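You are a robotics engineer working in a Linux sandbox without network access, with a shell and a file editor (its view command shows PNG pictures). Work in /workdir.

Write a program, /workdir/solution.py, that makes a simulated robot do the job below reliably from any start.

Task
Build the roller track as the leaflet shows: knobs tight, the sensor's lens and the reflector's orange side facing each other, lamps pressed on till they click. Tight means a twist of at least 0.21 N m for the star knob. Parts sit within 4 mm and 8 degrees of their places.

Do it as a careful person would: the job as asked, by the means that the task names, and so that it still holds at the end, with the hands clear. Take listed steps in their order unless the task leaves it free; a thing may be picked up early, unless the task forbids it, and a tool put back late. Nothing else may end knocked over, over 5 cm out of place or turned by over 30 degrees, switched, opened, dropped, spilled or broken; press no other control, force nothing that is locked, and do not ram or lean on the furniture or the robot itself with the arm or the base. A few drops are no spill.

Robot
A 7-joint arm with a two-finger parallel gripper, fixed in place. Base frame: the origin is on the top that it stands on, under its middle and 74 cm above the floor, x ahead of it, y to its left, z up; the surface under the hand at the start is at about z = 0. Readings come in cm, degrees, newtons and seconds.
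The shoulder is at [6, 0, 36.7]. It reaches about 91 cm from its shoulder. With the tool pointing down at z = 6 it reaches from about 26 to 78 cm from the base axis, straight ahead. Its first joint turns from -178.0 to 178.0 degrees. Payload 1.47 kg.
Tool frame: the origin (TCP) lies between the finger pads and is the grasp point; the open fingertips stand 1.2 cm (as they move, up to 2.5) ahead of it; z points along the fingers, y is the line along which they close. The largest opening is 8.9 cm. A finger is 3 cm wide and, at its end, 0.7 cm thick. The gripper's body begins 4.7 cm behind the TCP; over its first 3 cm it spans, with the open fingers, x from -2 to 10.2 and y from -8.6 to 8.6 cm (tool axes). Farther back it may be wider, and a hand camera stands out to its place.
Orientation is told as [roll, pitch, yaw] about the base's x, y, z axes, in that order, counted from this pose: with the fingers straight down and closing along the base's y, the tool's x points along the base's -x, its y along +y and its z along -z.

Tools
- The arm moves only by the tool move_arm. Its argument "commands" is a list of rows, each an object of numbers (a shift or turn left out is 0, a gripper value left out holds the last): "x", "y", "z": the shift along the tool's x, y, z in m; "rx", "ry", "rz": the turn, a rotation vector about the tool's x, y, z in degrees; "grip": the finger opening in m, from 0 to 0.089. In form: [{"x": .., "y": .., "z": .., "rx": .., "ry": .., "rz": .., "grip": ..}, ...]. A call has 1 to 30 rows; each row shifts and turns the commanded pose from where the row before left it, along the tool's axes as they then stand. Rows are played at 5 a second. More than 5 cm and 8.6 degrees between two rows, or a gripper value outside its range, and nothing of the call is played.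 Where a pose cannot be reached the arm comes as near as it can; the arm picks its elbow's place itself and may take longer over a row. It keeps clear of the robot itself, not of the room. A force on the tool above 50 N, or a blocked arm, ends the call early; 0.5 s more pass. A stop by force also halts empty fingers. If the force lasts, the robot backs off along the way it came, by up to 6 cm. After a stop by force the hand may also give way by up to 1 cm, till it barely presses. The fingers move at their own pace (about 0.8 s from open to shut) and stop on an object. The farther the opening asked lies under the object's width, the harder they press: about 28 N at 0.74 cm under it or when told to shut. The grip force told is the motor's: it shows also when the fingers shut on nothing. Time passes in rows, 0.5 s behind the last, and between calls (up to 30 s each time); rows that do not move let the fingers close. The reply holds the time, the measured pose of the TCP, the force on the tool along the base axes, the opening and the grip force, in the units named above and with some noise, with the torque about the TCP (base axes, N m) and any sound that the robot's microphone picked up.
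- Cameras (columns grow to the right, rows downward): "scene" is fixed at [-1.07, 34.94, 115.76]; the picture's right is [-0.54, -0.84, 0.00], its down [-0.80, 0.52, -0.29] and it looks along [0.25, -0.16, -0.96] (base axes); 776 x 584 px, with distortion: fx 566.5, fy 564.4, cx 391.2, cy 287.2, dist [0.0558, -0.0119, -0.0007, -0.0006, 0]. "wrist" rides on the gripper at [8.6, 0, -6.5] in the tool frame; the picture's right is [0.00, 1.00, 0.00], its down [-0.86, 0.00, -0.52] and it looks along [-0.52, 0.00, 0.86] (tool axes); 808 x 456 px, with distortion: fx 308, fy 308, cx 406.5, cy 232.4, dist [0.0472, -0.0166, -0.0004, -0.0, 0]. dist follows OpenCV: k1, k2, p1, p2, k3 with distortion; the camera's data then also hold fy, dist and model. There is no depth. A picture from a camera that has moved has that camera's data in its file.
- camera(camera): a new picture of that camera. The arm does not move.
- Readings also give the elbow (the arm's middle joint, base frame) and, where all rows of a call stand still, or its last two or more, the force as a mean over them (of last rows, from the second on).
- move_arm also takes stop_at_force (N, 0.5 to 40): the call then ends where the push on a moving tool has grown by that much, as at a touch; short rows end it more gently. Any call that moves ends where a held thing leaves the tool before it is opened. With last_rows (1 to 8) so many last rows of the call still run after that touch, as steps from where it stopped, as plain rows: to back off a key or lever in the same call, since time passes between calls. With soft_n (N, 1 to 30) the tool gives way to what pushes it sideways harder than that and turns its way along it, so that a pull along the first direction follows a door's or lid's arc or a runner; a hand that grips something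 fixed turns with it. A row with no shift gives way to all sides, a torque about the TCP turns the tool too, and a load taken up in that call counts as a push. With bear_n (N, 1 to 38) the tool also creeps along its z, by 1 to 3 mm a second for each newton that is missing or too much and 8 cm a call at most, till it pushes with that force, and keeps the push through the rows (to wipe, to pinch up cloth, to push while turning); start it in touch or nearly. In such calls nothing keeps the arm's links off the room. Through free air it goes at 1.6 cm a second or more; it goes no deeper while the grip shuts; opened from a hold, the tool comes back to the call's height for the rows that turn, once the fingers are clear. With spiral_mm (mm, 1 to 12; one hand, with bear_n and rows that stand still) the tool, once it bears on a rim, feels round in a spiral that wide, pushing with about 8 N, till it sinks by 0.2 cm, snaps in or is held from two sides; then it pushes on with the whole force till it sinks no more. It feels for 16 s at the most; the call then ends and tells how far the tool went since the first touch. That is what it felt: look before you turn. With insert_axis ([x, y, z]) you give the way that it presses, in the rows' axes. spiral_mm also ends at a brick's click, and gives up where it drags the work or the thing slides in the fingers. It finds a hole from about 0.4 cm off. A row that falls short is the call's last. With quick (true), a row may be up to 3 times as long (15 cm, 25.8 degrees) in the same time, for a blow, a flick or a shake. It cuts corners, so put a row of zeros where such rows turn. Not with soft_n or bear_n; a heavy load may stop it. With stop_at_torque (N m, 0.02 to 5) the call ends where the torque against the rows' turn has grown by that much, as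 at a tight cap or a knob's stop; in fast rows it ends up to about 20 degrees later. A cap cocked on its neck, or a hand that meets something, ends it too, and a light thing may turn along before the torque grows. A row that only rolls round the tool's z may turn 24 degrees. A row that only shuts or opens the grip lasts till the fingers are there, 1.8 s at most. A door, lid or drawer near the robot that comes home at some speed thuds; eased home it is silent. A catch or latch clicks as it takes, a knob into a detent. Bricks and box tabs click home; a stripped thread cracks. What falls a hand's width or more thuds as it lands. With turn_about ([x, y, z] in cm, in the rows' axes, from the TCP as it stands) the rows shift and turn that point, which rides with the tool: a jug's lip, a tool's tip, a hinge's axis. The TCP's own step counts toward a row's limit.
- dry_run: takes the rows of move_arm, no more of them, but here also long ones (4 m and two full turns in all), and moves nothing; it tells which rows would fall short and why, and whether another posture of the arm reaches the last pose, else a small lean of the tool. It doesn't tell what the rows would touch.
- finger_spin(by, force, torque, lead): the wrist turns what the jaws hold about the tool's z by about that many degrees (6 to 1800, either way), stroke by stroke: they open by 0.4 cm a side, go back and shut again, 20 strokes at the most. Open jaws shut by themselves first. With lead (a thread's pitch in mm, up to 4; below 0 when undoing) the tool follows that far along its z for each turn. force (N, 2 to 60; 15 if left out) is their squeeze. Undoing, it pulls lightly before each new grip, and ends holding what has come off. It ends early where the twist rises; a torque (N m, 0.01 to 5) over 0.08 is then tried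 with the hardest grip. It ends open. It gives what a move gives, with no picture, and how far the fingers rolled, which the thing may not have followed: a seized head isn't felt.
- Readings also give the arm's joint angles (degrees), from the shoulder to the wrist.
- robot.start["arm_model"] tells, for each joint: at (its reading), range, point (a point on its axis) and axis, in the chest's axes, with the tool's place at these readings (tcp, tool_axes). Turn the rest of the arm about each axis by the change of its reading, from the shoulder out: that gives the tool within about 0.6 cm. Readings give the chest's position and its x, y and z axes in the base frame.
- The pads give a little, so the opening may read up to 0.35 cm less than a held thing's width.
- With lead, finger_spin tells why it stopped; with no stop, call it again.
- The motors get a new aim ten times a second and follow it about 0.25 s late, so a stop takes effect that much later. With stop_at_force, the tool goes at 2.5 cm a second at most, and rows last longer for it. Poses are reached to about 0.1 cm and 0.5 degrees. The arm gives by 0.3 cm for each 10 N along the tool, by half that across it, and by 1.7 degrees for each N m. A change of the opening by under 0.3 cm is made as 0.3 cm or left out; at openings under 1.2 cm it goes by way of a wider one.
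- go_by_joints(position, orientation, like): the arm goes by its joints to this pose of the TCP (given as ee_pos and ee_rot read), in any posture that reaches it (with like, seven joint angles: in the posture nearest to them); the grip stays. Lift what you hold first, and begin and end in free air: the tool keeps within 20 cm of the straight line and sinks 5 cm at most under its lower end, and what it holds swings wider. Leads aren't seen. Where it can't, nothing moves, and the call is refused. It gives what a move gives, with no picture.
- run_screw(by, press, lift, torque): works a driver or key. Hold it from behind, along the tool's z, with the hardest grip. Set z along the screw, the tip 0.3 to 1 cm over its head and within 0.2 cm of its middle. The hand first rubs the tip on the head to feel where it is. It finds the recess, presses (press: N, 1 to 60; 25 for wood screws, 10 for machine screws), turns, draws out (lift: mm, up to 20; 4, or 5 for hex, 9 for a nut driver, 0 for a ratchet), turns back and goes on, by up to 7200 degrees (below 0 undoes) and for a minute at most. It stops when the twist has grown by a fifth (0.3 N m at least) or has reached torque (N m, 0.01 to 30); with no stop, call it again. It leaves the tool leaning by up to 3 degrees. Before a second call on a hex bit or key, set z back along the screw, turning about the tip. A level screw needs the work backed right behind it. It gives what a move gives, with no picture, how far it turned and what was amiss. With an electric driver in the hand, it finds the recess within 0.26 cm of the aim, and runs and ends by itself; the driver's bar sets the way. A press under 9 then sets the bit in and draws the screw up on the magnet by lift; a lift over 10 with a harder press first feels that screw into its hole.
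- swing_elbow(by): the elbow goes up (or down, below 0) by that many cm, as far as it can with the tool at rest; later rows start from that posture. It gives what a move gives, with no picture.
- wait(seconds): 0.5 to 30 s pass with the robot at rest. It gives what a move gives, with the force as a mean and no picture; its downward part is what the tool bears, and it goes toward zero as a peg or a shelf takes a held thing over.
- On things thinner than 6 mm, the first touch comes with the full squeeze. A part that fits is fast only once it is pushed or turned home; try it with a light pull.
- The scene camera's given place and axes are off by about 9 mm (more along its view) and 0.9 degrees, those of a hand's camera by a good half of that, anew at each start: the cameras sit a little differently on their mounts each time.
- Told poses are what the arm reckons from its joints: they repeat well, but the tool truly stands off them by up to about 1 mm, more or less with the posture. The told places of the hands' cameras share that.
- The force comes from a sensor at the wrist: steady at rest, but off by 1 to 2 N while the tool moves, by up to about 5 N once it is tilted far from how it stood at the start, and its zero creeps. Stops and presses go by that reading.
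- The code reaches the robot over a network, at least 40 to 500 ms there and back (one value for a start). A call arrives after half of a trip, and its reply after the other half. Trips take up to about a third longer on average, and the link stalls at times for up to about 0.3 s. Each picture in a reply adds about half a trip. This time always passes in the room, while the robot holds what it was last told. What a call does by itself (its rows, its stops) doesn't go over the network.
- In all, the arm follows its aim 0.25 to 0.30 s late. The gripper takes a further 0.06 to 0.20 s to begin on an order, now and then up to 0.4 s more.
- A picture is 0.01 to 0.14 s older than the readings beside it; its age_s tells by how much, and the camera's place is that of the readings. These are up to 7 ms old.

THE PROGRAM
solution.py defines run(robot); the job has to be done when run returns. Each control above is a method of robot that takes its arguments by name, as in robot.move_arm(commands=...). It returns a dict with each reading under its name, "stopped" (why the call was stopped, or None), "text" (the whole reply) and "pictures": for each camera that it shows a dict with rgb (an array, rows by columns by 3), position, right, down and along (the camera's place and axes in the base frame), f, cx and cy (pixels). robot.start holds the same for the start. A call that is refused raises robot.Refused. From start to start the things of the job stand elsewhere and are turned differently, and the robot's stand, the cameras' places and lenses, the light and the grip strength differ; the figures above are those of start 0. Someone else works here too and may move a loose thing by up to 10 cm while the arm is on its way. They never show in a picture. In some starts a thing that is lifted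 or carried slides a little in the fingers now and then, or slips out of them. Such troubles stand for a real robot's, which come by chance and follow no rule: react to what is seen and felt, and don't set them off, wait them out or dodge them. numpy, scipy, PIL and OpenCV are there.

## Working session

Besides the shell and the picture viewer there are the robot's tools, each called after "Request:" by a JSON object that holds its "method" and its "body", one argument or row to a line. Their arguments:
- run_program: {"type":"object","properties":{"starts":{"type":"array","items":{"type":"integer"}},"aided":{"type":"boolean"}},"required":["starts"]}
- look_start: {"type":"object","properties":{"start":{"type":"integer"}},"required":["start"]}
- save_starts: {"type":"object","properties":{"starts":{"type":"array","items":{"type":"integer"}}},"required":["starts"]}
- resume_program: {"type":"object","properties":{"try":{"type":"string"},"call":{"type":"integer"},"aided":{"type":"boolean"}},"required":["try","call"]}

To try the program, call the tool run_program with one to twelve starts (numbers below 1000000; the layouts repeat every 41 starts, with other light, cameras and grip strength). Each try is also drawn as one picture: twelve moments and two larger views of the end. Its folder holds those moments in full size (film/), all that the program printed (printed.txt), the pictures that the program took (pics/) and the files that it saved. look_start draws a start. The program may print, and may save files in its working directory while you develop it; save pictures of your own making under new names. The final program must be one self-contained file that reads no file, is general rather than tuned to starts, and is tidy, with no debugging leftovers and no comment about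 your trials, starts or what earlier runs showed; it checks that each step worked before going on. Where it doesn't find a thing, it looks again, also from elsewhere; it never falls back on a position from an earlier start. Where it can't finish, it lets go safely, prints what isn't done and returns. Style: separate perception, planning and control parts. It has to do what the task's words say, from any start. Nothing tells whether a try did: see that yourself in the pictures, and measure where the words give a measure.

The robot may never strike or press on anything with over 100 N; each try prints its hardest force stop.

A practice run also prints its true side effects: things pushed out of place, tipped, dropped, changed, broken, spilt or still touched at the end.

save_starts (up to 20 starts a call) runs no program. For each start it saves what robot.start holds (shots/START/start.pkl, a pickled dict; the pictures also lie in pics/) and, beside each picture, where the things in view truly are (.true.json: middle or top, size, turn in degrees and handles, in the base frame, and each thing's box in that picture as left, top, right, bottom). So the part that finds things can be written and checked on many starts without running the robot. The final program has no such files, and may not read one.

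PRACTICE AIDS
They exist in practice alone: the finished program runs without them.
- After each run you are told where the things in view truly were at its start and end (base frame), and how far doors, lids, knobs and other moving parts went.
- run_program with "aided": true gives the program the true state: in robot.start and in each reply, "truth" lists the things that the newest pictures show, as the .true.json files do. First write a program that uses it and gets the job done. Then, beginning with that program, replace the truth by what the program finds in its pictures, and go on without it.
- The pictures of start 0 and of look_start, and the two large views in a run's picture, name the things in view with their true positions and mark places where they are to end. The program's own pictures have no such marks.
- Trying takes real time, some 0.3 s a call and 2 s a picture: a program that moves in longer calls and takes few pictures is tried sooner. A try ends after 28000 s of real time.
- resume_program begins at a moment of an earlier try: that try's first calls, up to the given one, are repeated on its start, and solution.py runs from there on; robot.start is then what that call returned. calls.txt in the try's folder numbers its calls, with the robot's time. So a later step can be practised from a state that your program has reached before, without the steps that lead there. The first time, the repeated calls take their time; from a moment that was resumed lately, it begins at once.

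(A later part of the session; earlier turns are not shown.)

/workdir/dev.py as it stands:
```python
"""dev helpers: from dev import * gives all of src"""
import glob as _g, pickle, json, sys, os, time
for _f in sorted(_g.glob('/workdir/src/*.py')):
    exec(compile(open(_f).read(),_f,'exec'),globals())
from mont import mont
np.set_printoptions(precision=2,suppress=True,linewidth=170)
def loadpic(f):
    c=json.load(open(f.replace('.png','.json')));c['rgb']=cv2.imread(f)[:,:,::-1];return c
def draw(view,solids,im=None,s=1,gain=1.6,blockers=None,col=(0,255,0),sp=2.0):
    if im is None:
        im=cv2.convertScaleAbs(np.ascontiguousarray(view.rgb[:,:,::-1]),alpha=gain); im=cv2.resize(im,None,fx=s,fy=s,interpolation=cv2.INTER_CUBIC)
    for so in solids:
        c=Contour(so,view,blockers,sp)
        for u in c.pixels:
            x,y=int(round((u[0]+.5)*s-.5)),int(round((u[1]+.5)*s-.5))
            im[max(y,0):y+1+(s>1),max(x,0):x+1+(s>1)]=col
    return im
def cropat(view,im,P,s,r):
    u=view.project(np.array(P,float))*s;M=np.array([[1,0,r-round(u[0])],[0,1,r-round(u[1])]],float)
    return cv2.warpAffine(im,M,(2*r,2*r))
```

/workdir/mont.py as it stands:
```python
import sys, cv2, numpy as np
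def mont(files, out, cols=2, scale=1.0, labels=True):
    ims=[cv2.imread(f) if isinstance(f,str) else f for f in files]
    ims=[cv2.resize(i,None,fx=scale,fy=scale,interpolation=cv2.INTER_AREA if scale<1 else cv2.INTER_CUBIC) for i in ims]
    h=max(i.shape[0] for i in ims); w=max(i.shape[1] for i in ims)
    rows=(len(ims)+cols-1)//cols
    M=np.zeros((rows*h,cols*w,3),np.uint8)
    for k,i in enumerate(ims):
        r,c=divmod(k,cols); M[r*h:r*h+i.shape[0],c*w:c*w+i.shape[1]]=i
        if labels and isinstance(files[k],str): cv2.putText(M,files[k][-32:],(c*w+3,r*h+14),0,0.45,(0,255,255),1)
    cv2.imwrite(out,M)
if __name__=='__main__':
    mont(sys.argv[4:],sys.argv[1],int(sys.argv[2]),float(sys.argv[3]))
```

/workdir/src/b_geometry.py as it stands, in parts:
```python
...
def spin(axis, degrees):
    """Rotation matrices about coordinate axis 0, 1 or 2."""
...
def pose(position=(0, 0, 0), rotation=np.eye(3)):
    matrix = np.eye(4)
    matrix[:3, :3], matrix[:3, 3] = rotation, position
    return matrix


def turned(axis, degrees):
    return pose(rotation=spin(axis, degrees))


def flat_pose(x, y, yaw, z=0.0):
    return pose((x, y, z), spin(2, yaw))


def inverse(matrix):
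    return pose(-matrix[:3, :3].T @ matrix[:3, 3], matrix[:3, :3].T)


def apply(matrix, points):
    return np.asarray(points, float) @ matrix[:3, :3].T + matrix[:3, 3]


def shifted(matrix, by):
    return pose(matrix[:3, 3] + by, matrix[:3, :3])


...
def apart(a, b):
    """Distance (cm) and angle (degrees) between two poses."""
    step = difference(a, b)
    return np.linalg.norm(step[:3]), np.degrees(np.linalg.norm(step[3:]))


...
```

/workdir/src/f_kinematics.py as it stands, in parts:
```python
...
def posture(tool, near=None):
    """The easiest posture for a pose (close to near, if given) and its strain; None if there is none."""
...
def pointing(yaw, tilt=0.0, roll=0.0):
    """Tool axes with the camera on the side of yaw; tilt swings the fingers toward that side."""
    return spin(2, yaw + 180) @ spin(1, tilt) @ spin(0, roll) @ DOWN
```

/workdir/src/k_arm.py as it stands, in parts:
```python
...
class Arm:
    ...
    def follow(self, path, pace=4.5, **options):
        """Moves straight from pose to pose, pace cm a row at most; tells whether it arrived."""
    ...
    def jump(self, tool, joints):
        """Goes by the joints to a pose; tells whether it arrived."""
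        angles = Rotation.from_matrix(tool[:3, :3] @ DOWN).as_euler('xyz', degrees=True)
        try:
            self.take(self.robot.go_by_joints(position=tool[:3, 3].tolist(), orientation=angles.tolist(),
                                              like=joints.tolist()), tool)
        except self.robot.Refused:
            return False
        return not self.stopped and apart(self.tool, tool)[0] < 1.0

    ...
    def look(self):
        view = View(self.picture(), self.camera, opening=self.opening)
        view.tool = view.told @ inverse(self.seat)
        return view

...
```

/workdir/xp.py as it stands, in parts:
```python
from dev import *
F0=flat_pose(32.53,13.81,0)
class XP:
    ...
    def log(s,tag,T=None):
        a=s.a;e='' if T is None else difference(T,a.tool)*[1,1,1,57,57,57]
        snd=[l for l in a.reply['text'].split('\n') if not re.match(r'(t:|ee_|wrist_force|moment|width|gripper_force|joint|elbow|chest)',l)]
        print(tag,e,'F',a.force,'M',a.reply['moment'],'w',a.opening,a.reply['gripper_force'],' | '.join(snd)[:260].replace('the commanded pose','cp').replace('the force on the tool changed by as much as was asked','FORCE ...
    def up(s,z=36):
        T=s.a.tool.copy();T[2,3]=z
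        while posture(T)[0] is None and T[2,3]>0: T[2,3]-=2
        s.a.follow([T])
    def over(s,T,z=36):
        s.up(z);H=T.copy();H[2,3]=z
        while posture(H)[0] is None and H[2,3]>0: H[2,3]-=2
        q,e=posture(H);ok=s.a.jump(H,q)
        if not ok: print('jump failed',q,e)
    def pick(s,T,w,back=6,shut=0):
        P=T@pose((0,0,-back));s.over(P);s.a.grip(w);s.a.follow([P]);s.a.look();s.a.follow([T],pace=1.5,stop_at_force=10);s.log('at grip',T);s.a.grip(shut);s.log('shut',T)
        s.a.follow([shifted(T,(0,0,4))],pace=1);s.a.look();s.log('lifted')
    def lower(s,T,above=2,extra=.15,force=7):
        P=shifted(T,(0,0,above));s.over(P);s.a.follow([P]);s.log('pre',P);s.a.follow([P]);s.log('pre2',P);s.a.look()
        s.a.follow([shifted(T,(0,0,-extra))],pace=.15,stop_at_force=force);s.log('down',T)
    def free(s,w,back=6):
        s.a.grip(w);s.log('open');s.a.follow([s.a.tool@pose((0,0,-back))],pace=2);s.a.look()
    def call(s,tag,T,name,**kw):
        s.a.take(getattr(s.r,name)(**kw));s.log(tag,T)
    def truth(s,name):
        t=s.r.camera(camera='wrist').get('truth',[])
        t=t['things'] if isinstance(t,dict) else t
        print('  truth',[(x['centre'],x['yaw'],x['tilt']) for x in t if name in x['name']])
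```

```bash
cd /workdir; python3 - <<'E'
import cv2,glob
from mont import mont
fs=[f'runs/013_start0/pics/{n:03d}_wrist.png' for n in (162,179,184,189,192,195)]
ims=[]
for f in fs:
    im=cv2.convertScaleAbs(cv2.imread(f),alpha=2.2);cv2.putText(im,f[-13:-10],(5,40),0,1.4,(0,255,255),3);ims.append(im)
mont(ims,'v/a.png',2,1)
E
grep -n "" runs/013_start0/calls.txt | sed -n '28,40p'
```

```text
28:28 56.3 s move_arm
29:29 56.4 s camera
30:30 58.5 s move_arm
31:31 60.8 s go_by_joints
32:32 62.8 s move_arm
33:33 63.5 s move_arm
34:34 63.6 s camera
35:35 67.2 s move_arm
36:36 68.2 s move_arm
37:37 69.3 s move_arm
38:38 69.4 s camera
39:39 69.7 s camera
40:40 71.5 s move_arm
```

View /workdir/v/a.png

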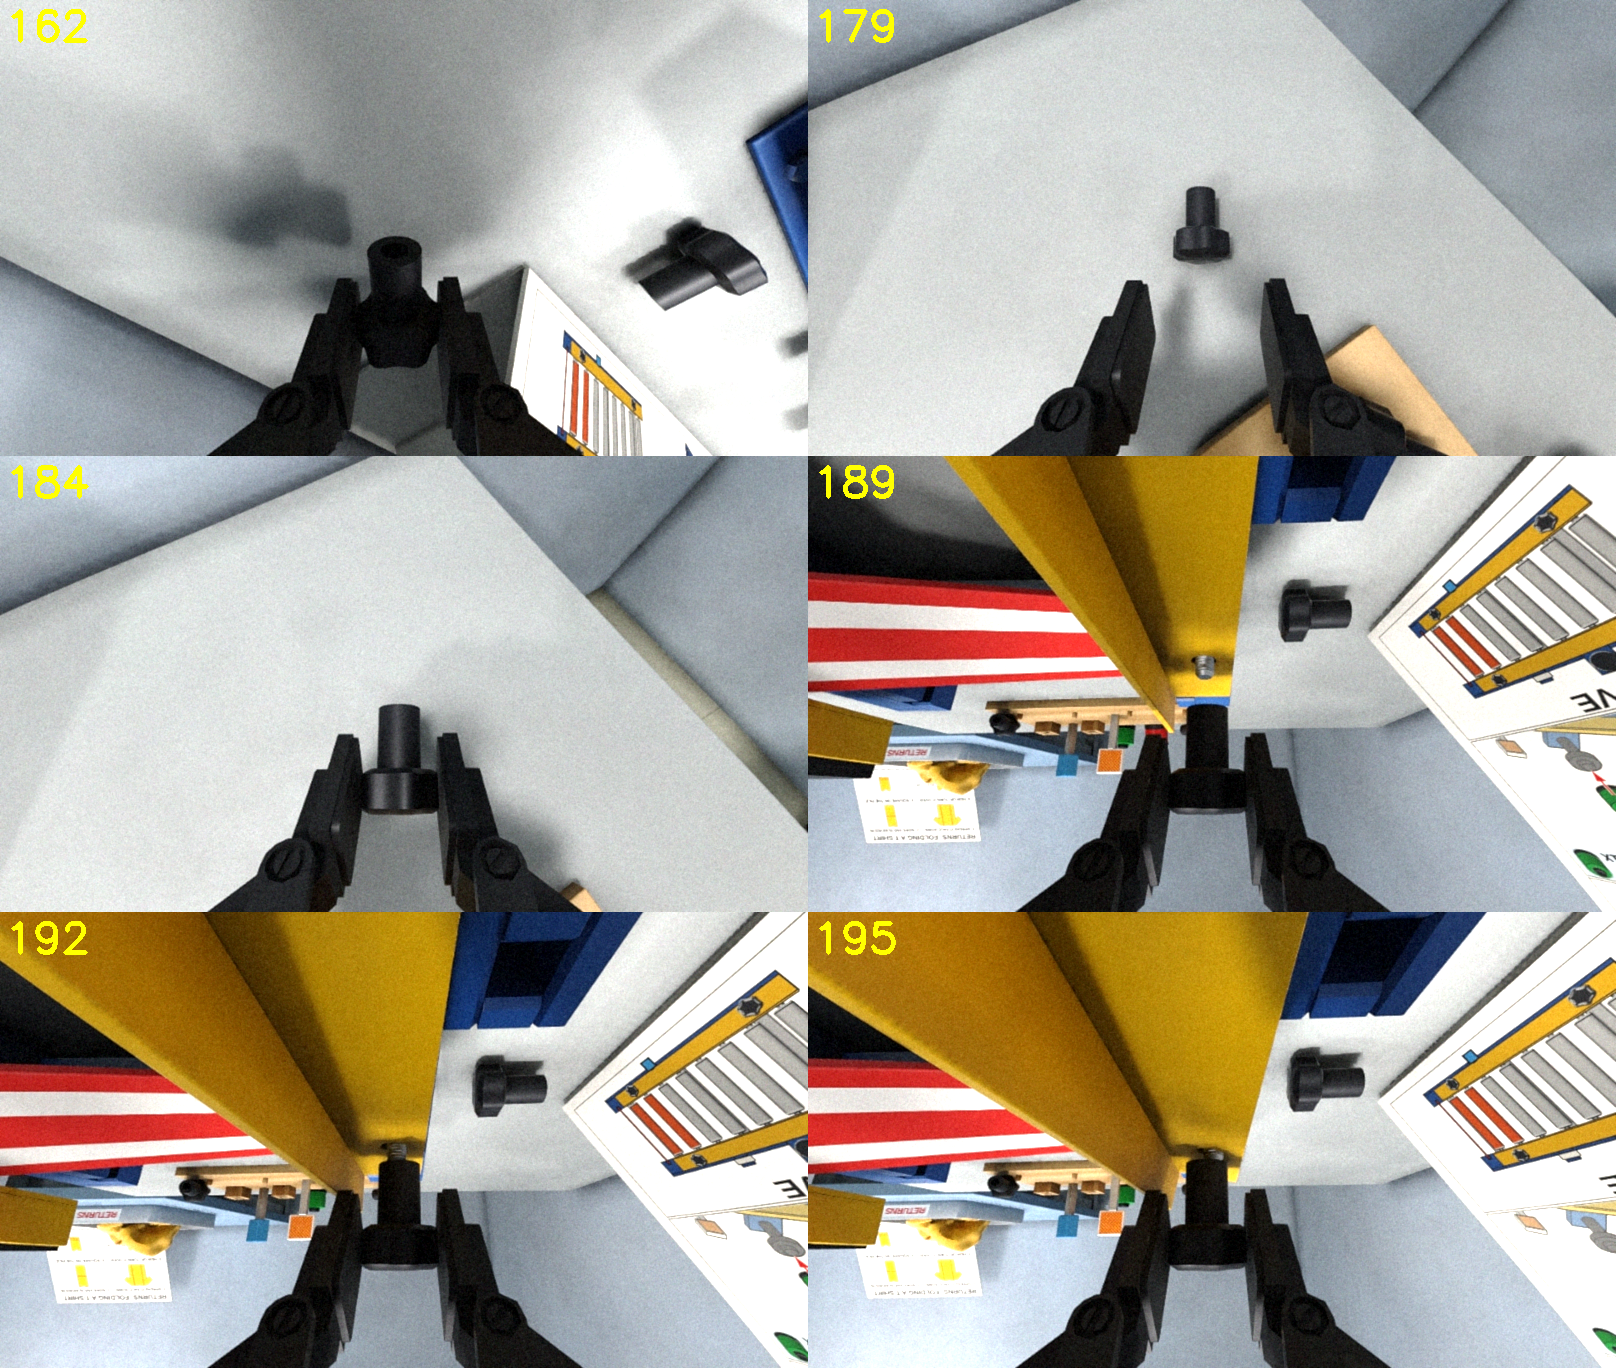

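```bash
cd /workdir; grep -E " 24[0-4]\.[0-9] s" runs/013_start0/calls.txt; cat > solution.py <<'E'
import sys
sys.path.insert(0,'/workdir')
from xp import *
def run(robot):
    x=XP(robot);a=x.a
    def K(c,h): return pose(c,spin(2,h)@spin(1,90))@pose((0,0,-1.95))
    head=lambda P: apply(P,(0,0,3.25))
    P=K((52,-30,1.5),150)
    R=pointing(-30,50);T=pose(head(P)-R@(-.7,0,1.6),R);G=inverse(P)@T
    B=flat_pose(28.11,-29.51,1.75)
    S=B@pose((10.46,2.98,1.2))
    S=min((S@turned(2,k) for k in range(0,360,2)),key=lambda S:apart(pose(rotation=(S@G)[:3,:3]),pose(rotation=pointing(20,-40)))[1])
    x.lower(S@G,above=2,extra=0);x.truth('knob')
    if a.tool[2,3]>(S@G)[2,3]+.4:
        x.call('spiral',S@G,'move_arm',commands=[{}]*2,bear_n=5,spiral_mm=3,insert_axis=list((S@G)[2,:3]*-1));x.truth('knob')
    if a.tool[2,3]>(S@G)[2,3]+.4:
        S=pose((50,-28,0),S[:3,:3]);x.lower(S@G,above=2,extra=0.1);x.truth('knob')
    x.free(4.5);x.truth('knob')
    T=pose(S[:3,3]+(0,0,2.6+2.3),pointing(0));x.pick(T,4.5);G=inverse(pose(S[:3,3]))@T
    T=F0@pose((10,-11.8,7.3))@G;x.lower(T,extra=.4);x.truth('knob')
    x.call('spin',T,'finger_spin',by=360,force=20,torque=0.3,lead=1.0);x.truth('knob')
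    for k in range(3):
        x.call('spin',T,'finger_spin',by=1080,force=20,torque=0.3,lead=1.0);x.truth('knob')
    x.free(5)
E
```

```text
151 240.9 s move_arm
152 242.3 s move_arm
153 242.3 s camera
```

Request:
{"method": "resume_program", "body": {
  "try": "013_start0",
  "call": 153,
  "aided": true
}}

```text
start 0: the program ran to its end; ended at 456 s after 39 calls; force stops 0; side effects: none; picture: runs/014_start0/film.png
truly, at the start (base frame, cm): steel roller middle [21.5, 42.9, 1.2], turned 27.0 degrees; steel roller middle [32.1, 51.7, 2.4], turned -5.0 degrees; steel roller middle [40.5, 51.0, 2.4], turned -5.0 degrees; steel roller middle [44.7, 50.6, 2.4], turned -5.0 degrees; steel roller middle [53.0, 49.8, 2.4], turned -5.0 degrees; steel roller middle [57.2, 49.5, 2.4], turned -5.0 degrees; brake roller middle [36.3, 51.3, 2.4], turned -5.0 degrees; brake roller middle [48.8, 50.2, 2.4], turned -5.0 degrees; end stop middle [60.6, 49.2, 4.3], turned -5.0 degrees; guide rail middle [35.5, -11.7, 1.2], turned 0.0 degrees; guide rail middle [34.1, -18.2, 1.2], turned 1.0 degrees; parcel sensor middle [20.2, -33.4, 5.2], turned -61.0 degrees; reflector middle [28.4, -28.3, 5.2], turned 174.0 degrees; star knob middle [38.9, -31.0, 2.7], turned -119.0 degrees; star knob middle [14.6, -25.6, 2.7], turned 64.0 degrees; star knob middle [57.5, -13.9, 1.5], turned -133.0 degrees
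truly, at the end (base frame, cm): steel roller middle [21.5, 42.9, 1.2], turned 27.0 degrees; steel roller middle [32.3, 31.8, 5.3], turned -90.0 degrees; steel roller middle [32.5, 27.3, 5.3], turned -90.0 degrees; steel roller middle [32.7, 22.6, 5.3], turned -90.0 degrees; steel roller middle [53.0, 49.8, 2.4], turned -5.0 degrees; steel roller middle [57.2, 49.5, 2.4], turned -5.0 degrees; brake roller middle [36.3, 51.3, 2.4], turned -5.0 degrees; brake roller middle [48.8, 50.2, 2.4], turned -5.0 degrees; end stop middle [31.5, 1.3, 5.1], turned 20.0 degrees; guide rail middle [23.0, 15.7, 8.3], turned -90.0 degrees; guide rail middle [42.1, 15.6, 7.4], turned 90.0 degrees; reflector middle [28.4, -28.3, 5.2], turned 174.0 degrees; star knob middle [39.2, -31.3, 2.7], turned -53.0 degrees; star knob middle [14.7, -25.6, 2.7], turned -17.0 degrees; star knob middle [42.5, 2.2, 8.4], turned 13.0 degrees; star knob middle [49.0, -2.6, 1.5], turned 2.0 degrees
15 -0.26  0.14] F [-0.3  0.3 -0.2] M [0.01, -0.01, 0.0] w 2.9 28.1  t 251.9
  truth [([39.2, -31.3, 2.7], -53.0, 90), ([14.7, -25.6, 2.7], -17.0, 90), ([38.5, -26.2, 3.3], 35.0, 1)]
open  F [0.  0.1 0. ] M [0.0, -0.02, -0.01] w 4.52 0.0 mean force: [-0.06, 0.28, -0.03] t 253.2
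  truth [([39.2, -31.3, 2.7], -53.0, 90), ([14.7, -25.6, 2.7], -17.0, 90), ([38.5, -26.2, 3.2], 35.0, 0)]
at grip [ 0.03 -0.07  0.04 -0.2   0.1  -0.3 ] F [0.2 0.2 0.2] M [-0.03, 0.02, 0.01] w 4.52 0.0  t 265.4
shut [-0.03 -0.03 -0.   -0.2   0.1   0.2 ] F [-0.3  0.4  0. ] M [-0.01, 0.03, 0.01] w 3.0 27.2 mean force: [-0.27, 0.64, 0.26] t 266.6
lifted  F [ 0.1  0.2 -0.5] M [-0.03, 0.0, 0.01] w 3.0 28.3  t 268.0
pre [-0.01 -0.05  0.03  0.   -0.1   0.2 ] F [ 0.   0.2 -0.1] M [-0.03, 0.02, 0.0] w 3.0 28.1  t 274.0
pre2 [ 0.01 -0.06  0.03  0.   -0.1   0.2 ] F [0.1 0.1 0.2] M [-0.02, 0.03, 0.0] w 3.0 27.0  t 275.6
down [-0.09  0.2  -0.05  0.    0.    0.3 ] F [-1.8  1.9  1.1] M [-0.03, 0.08, 0.02] w 3.04 28.3 stopped in row 16: FORCE; cp now lies on the row's line, as far along as the tool got t 279.5
  truth [([39.2, -31.3, 2.7], -53.0, 90), ([14.7, -25.6, 2.7], -17.0, 90), ([42.5, 2.2, 9.2], 34.0, 0)]
spin [ 0.03  0.19 -0.21 -0.1   0.2  -0.1 ] F [ 0.1  0.2 -0.1] M [-0.04, 0.01, 0.0] w 4.49 0.0 mean force: [0.03, 0.24, -0.07] | fingers rolled: 360.0 | strokes: 4 t 308.3
  truth [([39.2, -31.3, 2.7], -53.0, 90), ([14.7, -25.6, 2.7], -17.0, 90), ([42.5, 2.2, 9.1], 33.0, 0)]
spin [  -0.05    0.18   -0.65    0.32    0.63 -159.07] F [ 0.1  0.4 -0.4] M [-0.05, 0.03, 0.0] w 4.49 0.0 mean force: [0.01, 0.32, -0.26] | fingers rolled: 1060.0 | strokes: 7 t 372.5
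  truth [([39.2, -31.3, 2.7], -53.0, 90), ([42.5, 2.2, 8.7], 55.0, 0), ([49.0, -2.6, 1.5], 2.0, 90)]
spin [-0.04  0.15 -0.92  0.73 -0.01 30.54] F [0.2 0.8 0. ] M [-0.11, 0.03, 0.01] w 4.52 0.1 mean force: [0.14, 0.7, -0.11] | fingers rolled: 747.0 | strokes: 7 | stopped: the twist at the wrist rose to the torque asked for t 441.7
  truth [([39.2, -31.3, 2.7], -53.0, 90), ([42.5, 2.2, 8.4], 16.0, 0), ([49.0, -2.6, 1.5], 2.0, 90)]
spin [-0.01  0.18 -0.93  0.44 -0.1  28.55] F [0.1 0.7 0. ] M [-0.09, 0.02, 0.0] w 4.46 0.0 mean force: [0.2, 0.58, 0.07] | fingers rolled: 0.0 | strokes: 2 | stopped: the twist at the wrist rose to the torque asked for t 453.4
  truth [([39.2, -31.3, 2.7], -53.0, 90), ([42.5, 2.2, 8.4], 13.0, 0), ([49.0, -2.6, 1.5], 2.0, 90)]
open  F [0.1 0.3 0. ] M [-0.03, 0.02, 0.0] w 5.05 0.1 mean force: [0.21, 0.46, 0.03] t 454.5
```

```bash
cd /workdir; cat runs/014_start0/printed.txt | cut -c1-400 | head -12; ls runs/014_start0/pics/*.png | tail -18 | xargs -n1 basename | tr '\n' ' '
```

```text
jump failed [-15.04  13.01  -7.82  98.76 -24.5   98.85 -40.  ] 0.06319890472124381
pre [ 0.04 -0.05 -0.02 -0.19 -0.38  0.11] F [ 0.5  0.2 -0.4] M [-0.02, 0.06, -0.01] w 2.9 28.1  t 247.7
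pre2 [ 0.02 -0.01  0.1  -0.15 -0.26  0.14] F [ 0.1  0.4 -0.1] M [-0.03, -0.01, 0.01] w 2.9 27.9  t 248.4
down [ 0.01  0.01  0.08 -0.15 -0.26  0.14] F [-0.3  0.3 -0.2] M [0.01, -0.01, 0.0] w 2.9 28.1  t 251.9
  truth [([39.2, -31.3, 2.7], -53.0, 90), ([14.7, -25.6, 2.7], -17.0, 90), ([38.5, -26.2, 3.3], 35.0, 1)]
open  F [0.  0.1 0. ] M [0.0, -0.02, -0.01] w 4.52 0.0 mean force: [-0.06, 0.28, -0.03] t 253.2
  truth [([39.2, -31.3, 2.7], -53.0, 90), ([14.7, -25.6, 2.7], -17.0, 90), ([38.5, -26.2, 3.2], 35.0, 0)]
at grip [ 0.03 -0.07  0.04 -0.2   0.1  -0.3 ] F [0.2 0.2 0.2] M [-0.03, 0.02, 0.01] w 4.52 0.0  t 265.4
shut [-0.03 -0.03 -0.   -0.2   0.1   0.2 ] F [-0.3  0.4  0. ] M [-0.01, 0.03, 0.01] w 3.0 27.2 mean force: [-0.27, 0.64, 0.26] t 266.6
lifted  F [ 0.1  0.2 -0.5] M [-0.03, 0.0, 0.01] w 3.0 28.3  t 268.0
pre [-0.01 -0.05  0.03  0.   -0.1   0.2 ] F [ 0.   0.2 -0.1] M [-0.03, 0.02, 0.0] w 3.0 28.1  t 274.0
pre2 [ 0.01 -0.06  0.03  0.   -0.1   0.2 ] F [0.1 0.1 0.2] M [-0.02, 0.03, 0.0] w 3.0 27.0  t 275.6
185_wrist.png 186_wrist.png 192_wrist.png 194_wrist.png 197_wrist.png 198_wrist.png 204_wrist.png 208_wrist.png 213_wrist.png 216_wrist.png 219_wrist.png 222_wrist.png 225_wrist.png 227_wrist.png 230_wrist.png 
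```

```bash
cd /workdir
python3 - <<'E'
s=open('xp.py').read()
s=s.replace("32.53,13.81","32.53,13.98").replace("if not ok: print('jump failed',q,e)","if not ok: print('jump failed',q,e,s.a.joints,getattr(s.a,'refusal',''))")
s=s.replace("s.a.follow([P]);s.log('pre',P);s.a.follow([P]);s.log('pre2',P);s.a.look()","assert s.a.follow([P]),s.a.reply['text'];s.a.look()")
s=s.replace("s.log('at grip',T);","").replace(";s.log('lifted')","").replace("s.log('open');","")
s=s.replace("if name in x['name']])","if name in x['name']][:4])")
open('xp.py','w').write(s)
s=open('src/k_arm.py').read()
s=s.replace("""        except self.robot.Refused:
""","""        except self.robot.Refused as refusal:
            self.refusal = str(refusal)
""")
open('src/k_arm.py','w').write(s)
E
cat > solution.py <<'E'
import sys
sys.path.insert(0,'/workdir')
from xp import *
def run(robot):
    x=XP(robot);a=x.a
    def via(T,z):
        H=T.copy();H[2,3]=z;a.jump(H,posture(H)[0]);print('via',a.joints)
    P=flat_pose(60.6,49.2,-5,4.3);T=pose(apply(P,(0,-4,3.8)),pointing(-95,-12));x.pick(T,2.5);G=inverse(P)@T
    T=F0@flat_pose(0,STOP_SLOT,90,3.2+3.5)@G;x.lower(T,above=4,extra=.4)
    if a.tool[2,3]>T[2,3]+1:
        x.call('spiral',T,'move_arm',commands=[{}]*2,bear_n=6,spiral_mm=3,insert_axis=list(T[2,:3]*-1))
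    x.free(2.5);x.truth('stop')
    G=pose((2.1,4.5,3.3),pointing(90,20))
    x.pick(flat_pose(35.5,-11.7-.5,90)@inverse(np.eye(4))@G,2.0)
    T=F0@flat_pose(-10,1.7,0,6.2)@G;x.lower(T,above=2,extra=.3)
    x.free(2.0);x.truth('rail')
    # sensor, reflector
    for name,P,w,S,tilt in (('sensor',flat_pose(20.22,-33.43,-151,1.2),3.4,F0@flat_pose(-12.55,-4,0,3.9),-22),('reflector',flat_pose(28.42,-28.3,84,1.2),4.6,F0@flat_pose(12.55,-4,180,3.9),0)):
        G=pose((0,0,7.6),pointing(0,tilt));x.pick(P@G,w);x.lower(S@G,above=3.3,extra=.5)
        if a.tool[2,3]>(S@G)[2,3]+1.5:
            x.call('spiral',S@G,'move_arm',commands=[{}]*2,bear_n=6,spiral_mm=3,insert_axis=list((S@G)[2,:3]*-1))
        x.free(w);x.truth(name)
    for P,z in ((flat_pose(25.9,-41.19,-50),11.2),(pose((32.65,-36.08,.68),spin(0,20.5)@spin(2,-90)),14.6)):
        G=pose((0,0,3.5),pointing(0));x.pick(P@G,5.2)
        T=F0@flat_pose(13.7,6,90,z)@G;x.lower(T,above=2,extra=0,force=8)
        x.call('press',T,'move_arm',commands=[{}]*2,bear_n=25,spiral_mm=3);x.call('wait',T,'wait',seconds=.5)
        T=a.tool.copy();a.follow([shifted(T,(0,0,.9))],pace=.1,stop_at_force=7);x.log('pull',T);a.follow([T]);x.free(5.5);x.truth('lamp')
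    # knob from the board -> peg -> near stud
    def K(c,h): return pose(c,spin(2,h)@spin(1,90))@pose((0,0,-1.95))
    head=lambda P: apply(P,(0,0,3.25))
    P=K((57.5,-13.9,1.5),47)
    T=pose(head(P)+(0,0,1.6),pointing(47+180));x.pick(T,4.2);G=inverse(P)@T
    P=K((52,-30,1.5),150);x.lower(P@G);x.free(4.5)
    R=pointing(-30,50);T=pose(head(P)-R@(-.7,0,1.6),R);x.pick(T,4.2);G=inverse(P)@T
    S=pose((48,-26,0))
    S=min((S@turned(2,k) for k in range(0,360,2)),key=lambda S:apart(pose(rotation=(S@G)[:3,:3]),pose(rotation=pointing(-30,-40)))[1])
    x.lower(S@G,above=2,extra=0.1);x.free(4.5);x.truth('knob')
    T=pose(S[:3,3]+(0,0,2.6+2.3),pointing(0));x.pick(T,4.5);G=inverse(pose(S[:3,3]))@T
    T=F0@pose((-10,-11.8,7.3))@G
    x.up(30);H=shifted(T,(0,0,8));q=posture(T)[0];print(q,a.jump(H,posture(H,q)[0]),a.joints,getattr(a,'refusal',''))
    a.follow([shifted(T,(0,0,1))]);a.look();a.follow([shifted(T,(0,0,-.4))],pace=.15,stop_at_force=7);x.log('down',T);print(a.joints,a.reply.get("joints allow a turn about the tool's z of"))
    x.call('spin',T,'finger_spin',by=400,force=20,torque=0.3,lead=1.25);x.truth('knob');print(a.joints)
    x.free(5)
E
```

```text
(no output)
```

Request:
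{"method": "run_program", "body": {
  "starts": [0],
  "aided": true
}}

```text
start 0: the program ran to its end; ended at 334 s after 171 calls; force stops 0; side effects: none; picture: runs/015_start0/film.png
truly, at the start (base frame, cm): steel roller middle [21.5, 42.9, 1.2], turned 27.0 degrees; steel roller middle [32.1, 51.7, 2.4], turned -5.0 degrees; steel roller middle [40.5, 51.0, 2.4], turned -5.0 degrees; steel roller middle [44.7, 50.6, 2.4], turned -5.0 degrees; steel roller middle [53.0, 49.8, 2.4], turned -5.0 degrees; steel roller middle [57.2, 49.5, 2.4], turned -5.0 degrees; brake roller middle [36.3, 51.3, 2.4], turned -5.0 degrees; brake roller middle [48.8, 50.2, 2.4], turned -5.0 degrees; end stop middle [60.6, 49.2, 4.3], turned -5.0 degrees; guide rail middle [35.5, -11.7, 1.2], turned 0.0 degrees; guide rail middle [34.1, -18.2, 1.2], turned 1.0 degrees; parcel sensor middle [20.2, -33.4, 5.2], turned -61.0 degrees; reflector middle [28.4, -28.3, 5.2], turned 174.0 degrees; star knob middle [38.9, -31.0, 2.7], turned -119.0 degrees; star knob middle [14.6, -25.6, 2.7], turned 64.0 degrees; star knob middle [57.5, -13.9, 1.5], turned -133.0 degrees
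truly, at the end (base frame, cm): steel roller middle [21.5, 42.9, 1.2], turned 27.0 degrees; steel roller middle [32.1, 51.7, 2.4], turned -5.0 degrees; steel roller middle [40.5, 51.0, 2.4], turned -5.0 degrees; steel roller middle [44.7, 50.6, 2.4], turned -5.0 degrees; steel roller middle [53.0, 49.8, 2.4], turned -5.0 degrees; steel roller middle [57.2, 49.5, 2.4], turned -5.0 degrees; brake roller middle [36.3, 51.3, 2.4], turned -5.0 degrees; brake roller middle [48.8, 50.2, 2.4], turned -5.0 degrees; end stop middle [32.7, -4.5, 6.5], turned 90.0 degrees; guide rail middle [35.5, -11.7, 1.2], turned 0.0 degrees; guide rail middle [34.1, -18.2, 1.2], turned 1.0 degrees; parcel sensor middle [20.0, 10.1, 8.2], turned 90.0 degrees; reflector middle [45.1, 10.1, 8.2], turned -91.0 degrees; star knob middle [14.7, -25.6, 2.7], turned -17.0 degrees; star knob middle [22.6, 1.0, 8.2], turned 151.0 degrees; star knob middle [49.0, -2.6, 1.5], turned 2.0 degrees
w's line, as far along as the tool got t 153.5
  truth []
shut [ 0.03 -0.14  0.05 -0.1   0.09 -0.06] F [-0.1  0.1 -0.3] M [0.0, -0.01, 0.0] w 3.7 27.8 mean force: [0.08, 0.12, 0.13] t 169.1
down [ 0.01  0.03  0.47 -0.   -0.1   0.  ] F [-0.7  0.7  1.2] M [-0.06, 0.0, 0.0] w 3.73 27.8 stopped in row 14: FORCE; cp now lies on the row's line, as far along as the tool got t 180.4
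press [-0.02  0.06  0.3  -0.99  0.   -0.3 ] F [-0.2  0.3  0.6] M [0.06, -0.03, 0.0] w 3.7 28.4 mean force: [-2.37, -0.11, 8.73] | the tool went since the first touch: [-0.03, 0.05, -0.15] | heard: snap | stopped in row 2: it sank and bears again, or is held from two sides; cp is now the measured one t 189.2
wait [-0.02  0.07  0.3  -0.99  0.   -0.3 ] F [-0.2  0.   0.1] M [0.02, -0.05, -0.01] w 3.7 27.3 mean force: [-0.14, 0.08, 0.31] t 190.3
pull [0. 0. 0. 0. 0. 0.] F [ 0.1  0.  -0.6] M [0.03, 0.0, -0.03] w 3.73 28.1 stopped in row 4: FORCE; cp now lies on the row's line, as far along as the tool got t 191.7
  truth []
shut [ 0.04 -0.03  0.    0.07 -0.07  0.1 ] F [0.3 0.6 0.2] M [-0.09, 0.06, 0.0] w 3.0 28.2 mean force: [0.16, 0.34, 0.29] t 209.1
down [ 0.06  0.   -0.1   0.14  0.04 -0.  ] F [ 0.   0.3 -0.3] M [-0.04, 0.0, 0.0] w 2.97 28.3  t 223.3
shut [ 0.05  0.   -0.02 -0.15 -0.14 -0.08] F [0.1 0.4 0.5] M [-0.06, 0.03, -0.04] w 2.9 27.8 mean force: [0.15, 0.3, 0.32] t 238.4
down [ 0.06 -0.03 -0.07  0.02 -0.12 -0.16] F [ 0.1  0.5 -0.5] M [-0.03, 0.02, 0.04] w 2.9 27.8  t 251.5
  truth [([39.1, -31.3, 2.7], -53.0, 90), ([14.7, -25.6, 2.7], -17.0, 90), ([48.1, -25.9, 2.0], -46.0, 0)]
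shut [-0.02  0.01 -0.02  0.1   0.2   0.2 ] F [0.3 0.3 0.1] M [-0.05, 0.05, 0.0] w 2.9 27.9 mean force: [0.1, 0.34, -0.01] t 264.3
[  95.28  -11.88  -75.58  162.45  149.91  -23.42 -132.  ] False [-27.1   6.1  -4.8 114.2   0.4  60.  -32.3] it found no way there; nothing moved
down [ 0.96 -0.33 -0.18 -0.3  -0.1  -0.4 ] F [ 5.2 -2.1  1.9] M [-0.06, -0.25, 0.0] w 2.9 27.7 out of reach, approached as far as the arm can: row 30 (row 30: joint 4 at its end (1 is at the shoulder); short by 0.3 cm and 0.0 degrees) t 278.8
[ 50.2 -88.3 -89.3 181.2 -89.6  88.5  51.7] [120.0, -170.0]
spin [   0.57   -0.27   -0.43   -1.44    0.06 -114.31] F [0.  0.3 0. ] M [-0.01, 0.01, 0.0] w 3.04 27.9 fingers rolled: 164.0 | strokes: 8 | stopped: the arm has no room for the strokes t 331.2
  truth [([39.1, -31.3, 2.7], -53.0, 90), ([14.7, -25.6, 2.7], -17.0, 90), ([22.6, 1.0, 8.2], 151.0, 1)]
[ 51.5 -88.9 -90.  180.9 -89.5  90.  167.3]
```

```bash
cd /workdir; cat runs/015_start0/printed.txt | cut -c1-420 | head -32; ls runs/015_start0/pics/*.png | xargs -n1 basename | tr '\n' ' '
```

```text
shut [ 0.06  0.02  0.11  0.01  0.1  -0.28] F [0.7 0.9 0.8] M [-0.12, -0.02, 0.03] w 0.4 26.3 mean force: [0.09, 0.22, 0.36] t 16.0
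down [ 0.08 -0.02 -0.13  0.1   0.    0.08] F [-0.4  0.2 -0.1] M [-0.02, -0.08, 0.01] w 0.4 26.2 stopped in row 30: FORCE; cp now lies on the row's line, as far along as the tool got t 31.2
  truth [([32.7, -4.5, 6.5], 90.0, 0)]
shut [ 1.21 -0.01  3.35 -0.09  0.1   0.03] F [0.2 0.5 0. ] M [-0.06, 0.03, 0.02] w 0.0 22.3 mean force: [-0.28, 0.29, 1.14] t 45.8
down [-0.   -0.02 -0.24 -0.    0.09  0.13] F [0.3 0.2 0. ] M [-0.02, 0.05, 0.03] w 0.0 22.5  t 60.3
  truth [([35.5, -11.7, 1.2], 0.0, 0), ([34.1, -18.2, 1.2], 1.0, 0)]
shut [-0.04  0.08 -0.02  0.05 -0.09  0.1 ] F [0.2 0.4 0. ] M [-0.04, 0.03, -0.01] w 2.01 28.1 mean force: [0.25, 0.17, -0.07] t 75.1
down [-0.07 -0.01  0.27  0.18  0.1   0.02] F [-0.4  0.1  0.4] M [-0.03, -0.01, 0.01] w 2.01 27.9 stopped in row 23: FORCE; cp now lies on the row's line, as far along as the tool got t 88.1
  truth [([20.0, 10.1, 8.2], 90.0, 0)]
shut [-0.07  0.02  0.02  0.1  -0.01  0.  ] F [0.2 0.1 0.4] M [0.01, 0.04, 0.0] w 3.2 28.1 mean force: [0.18, 0.04, 0.34] t 103.4
down [ 0.01  0.04  0.32 -0.   -0.2  -0.2 ] F [0.1 0.1 0.5] M [-0.03, 0.0, 0.01] w 3.2 27.1 stopped in row 22: FORCE; cp now lies on the row's line, as far along as the tool got t 116.0
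  truth [([45.1, 10.1, 8.2], -91.0, 0)]
shut [-0.01  0.01  0.07  0.09  0.2  -0.1 ] F [0.  0.3 0.4] M [-0.03, 0.0, 0.01] w 3.7 27.9 mean force: [0.0, 0.28, 0.39] t 131.0
down [ 0.02  0.06  0.19  0.1  -0.   -0.2 ] F [-1.1  0.1  2.7] M [-0.1, 0.0, 0.0] w 3.7 28.1  t 143.4
press [-0.07  0.01  0.04  1.29 -1.19 -0.01] F [ 1.3  1.2 -0.6] M [-0.09, 0.17, 0.02] w 3.7 28.5 mean force: [-1.33, 0.03, 7.83] | the tool went since the first touch: [-0.09, -0.06, -0.15] | heard: snap | stopped in row 2: it sank and bears again, or is held from two sides; cp is now the measured one t 150.9
wait [-0.07  0.01  0.04  1.29 -1.19 -0.01] F [0.7 0.9 0. ] M [-0.09, 0.11, 0.02] w 3.7 27.6 mean force: [0.67, 0.78, 0.0] t 151.9
pull [0. 0. 0. 0. 0. 0.] F [ 0.6  0.4 -0.2] M [-0.06, 0.13, 0.02] w 3.7 27.7 stopped in row 5: FORCE; cp now lies on the row's line, as far along as the tool got t 153.5
  truth []
shut [ 0.03 -0.14  0.05 -0.1   0.09 -0.06] F [-0.1  0.1 -0.3] M [0.0, -0.01, 0.0] w 3.7 27.8 mean force: [0.08, 0.12, 0.13] t 169.1
down [ 0.01  0.03  0.47 -0.   -0.1   0.  ] F [-0.7  0.7  1.2] M [-0.06, 0.0, 0.0] w 3.73 27.8 stopped in row 14: FORCE; cp now lies on the row's line, as far along as the tool got t 180.4
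press [-0.02  0.06  0.3  -0.99  0.   -0.3 ] F [-0.2  0.3  0.6] M [0.06, -0.03, 0.0] w 3.7 28.4 mean force: [-2.37, -0.11, 8.73] | the tool went since the first touch: [-0.03, 0.05, -0.15] | heard: snap | stopped in row 2: it sank and bears again, or is held from two sides; cp is now the measured one t 189.2
wait [-0.02  0.07  0.3  -0.99  0.   -0.3 ] F [-0.2  0.   0.1] M [0.02, -0.05, -0.01] w 3.7 27.3 mean force: [-0.14, 0.08, 0.31] t 190.3
pull [0. 0. 0. 0. 0. 0.] F [ 0.1  0.  -0.6] M [0.03, 0.0, -0.03] w 3.73 28.1 stopped in row 4: FORCE; cp now lies on the row's line, as far along as the tool got t 191.7
  truth []
shut [ 0.04 -0.03  0.    0.07 -0.07  0.1 ] F [0.3 0.6 0.2] M [-0.09, 0.06, 0.0] w 3.0 28.2 mean force: [0.16, 0.34, 0.29] t 209.1
down [ 0.06  0.   -0.1   0.14  0.04 -0.  ] F [ 0.   0.3 -0.3] M [-0.04, 0.0, 0.0] w 2.97 28.3  t 223.3
shut [ 0.05  0.   -0.02 -0.15 -0.14 -0.08] F [0.1 0.4 0.5] M [-0.06, 0.03, -0.04] w 2.9 27.8 mean force: [0.15, 0.3, 0.32] t 238.4
down [ 0.06 -0.03 -0.07  0.02 -0.12 -0.16] F [ 0.1  0.5 -0.5] M [-0.03, 0.02, 0.04] w 2.9 27.8  t 251.5
  truth [([39.1, -31.3, 2.7], -53.0, 90), ([14.7, -25.6, 2.7], -17.0, 90), ([48.1, -25.9, 2.0], -46.0, 0)]
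shut [-0.02  0.01 -0.02  0.1   0.2   0.2 ] F [0.3 0.3 0.1] M [-0.05, 0.05, 0.0] w 2.9 27.9 mean force: [0.1, 0.34, -0.01] t 264.3
[  95.28  -11.88  -75.58  162.45  149.91  -23.42 -132.  ] False [-27.1   6.1  -4.8 114.2   0.4  60.  -32.3] it found no way there; nothing moved
down [ 0.96 -0.33 -0.18 -0.3  -0.1  -0.4 ] F [ 5.2 -2.1  1.9] M [-0.06, -0.25, 0.0] w 2.9 27.7 out of reach, approached as far as the arm can: row 30 (row 30: joint 4 at its end (1 is at the shoulder); short by 0.3 cm and 0.0 degrees) t 278.8
000_scene.png 000_wrist.png 001_wrist.png 007_wrist.png 012_wrist.png 018_wrist.png 023_wrist.png 024_wrist.png 030_wrist.png 035_wrist.png 040_wrist.png 045_wrist.png 046_wrist.png 052_wrist.png 057_wrist.png 062_wrist.png 067_wrist.png 068_wrist.png 074_wrist.png 079_wrist.png 084_wrist.png 089_wrist.png 090_wrist.png 096_wrist.png 101_wrist.png 106_wrist.png 115_wrist.png 116_wrist.png 122_wrist.png 127_wrist.png 131_wrist.png 141_wrist.png 142_wrist.png 148_wrist.png 152_wrist.png 157_wrist.png 162_wrist.png 167_wrist.png 172_wrist.png 176_wrist.png 181_wrist.png 182_wrist.png 187_wrist.png 192_wrist.png 196_wrist.png 200_wrist.png 203_wrist.png 
```

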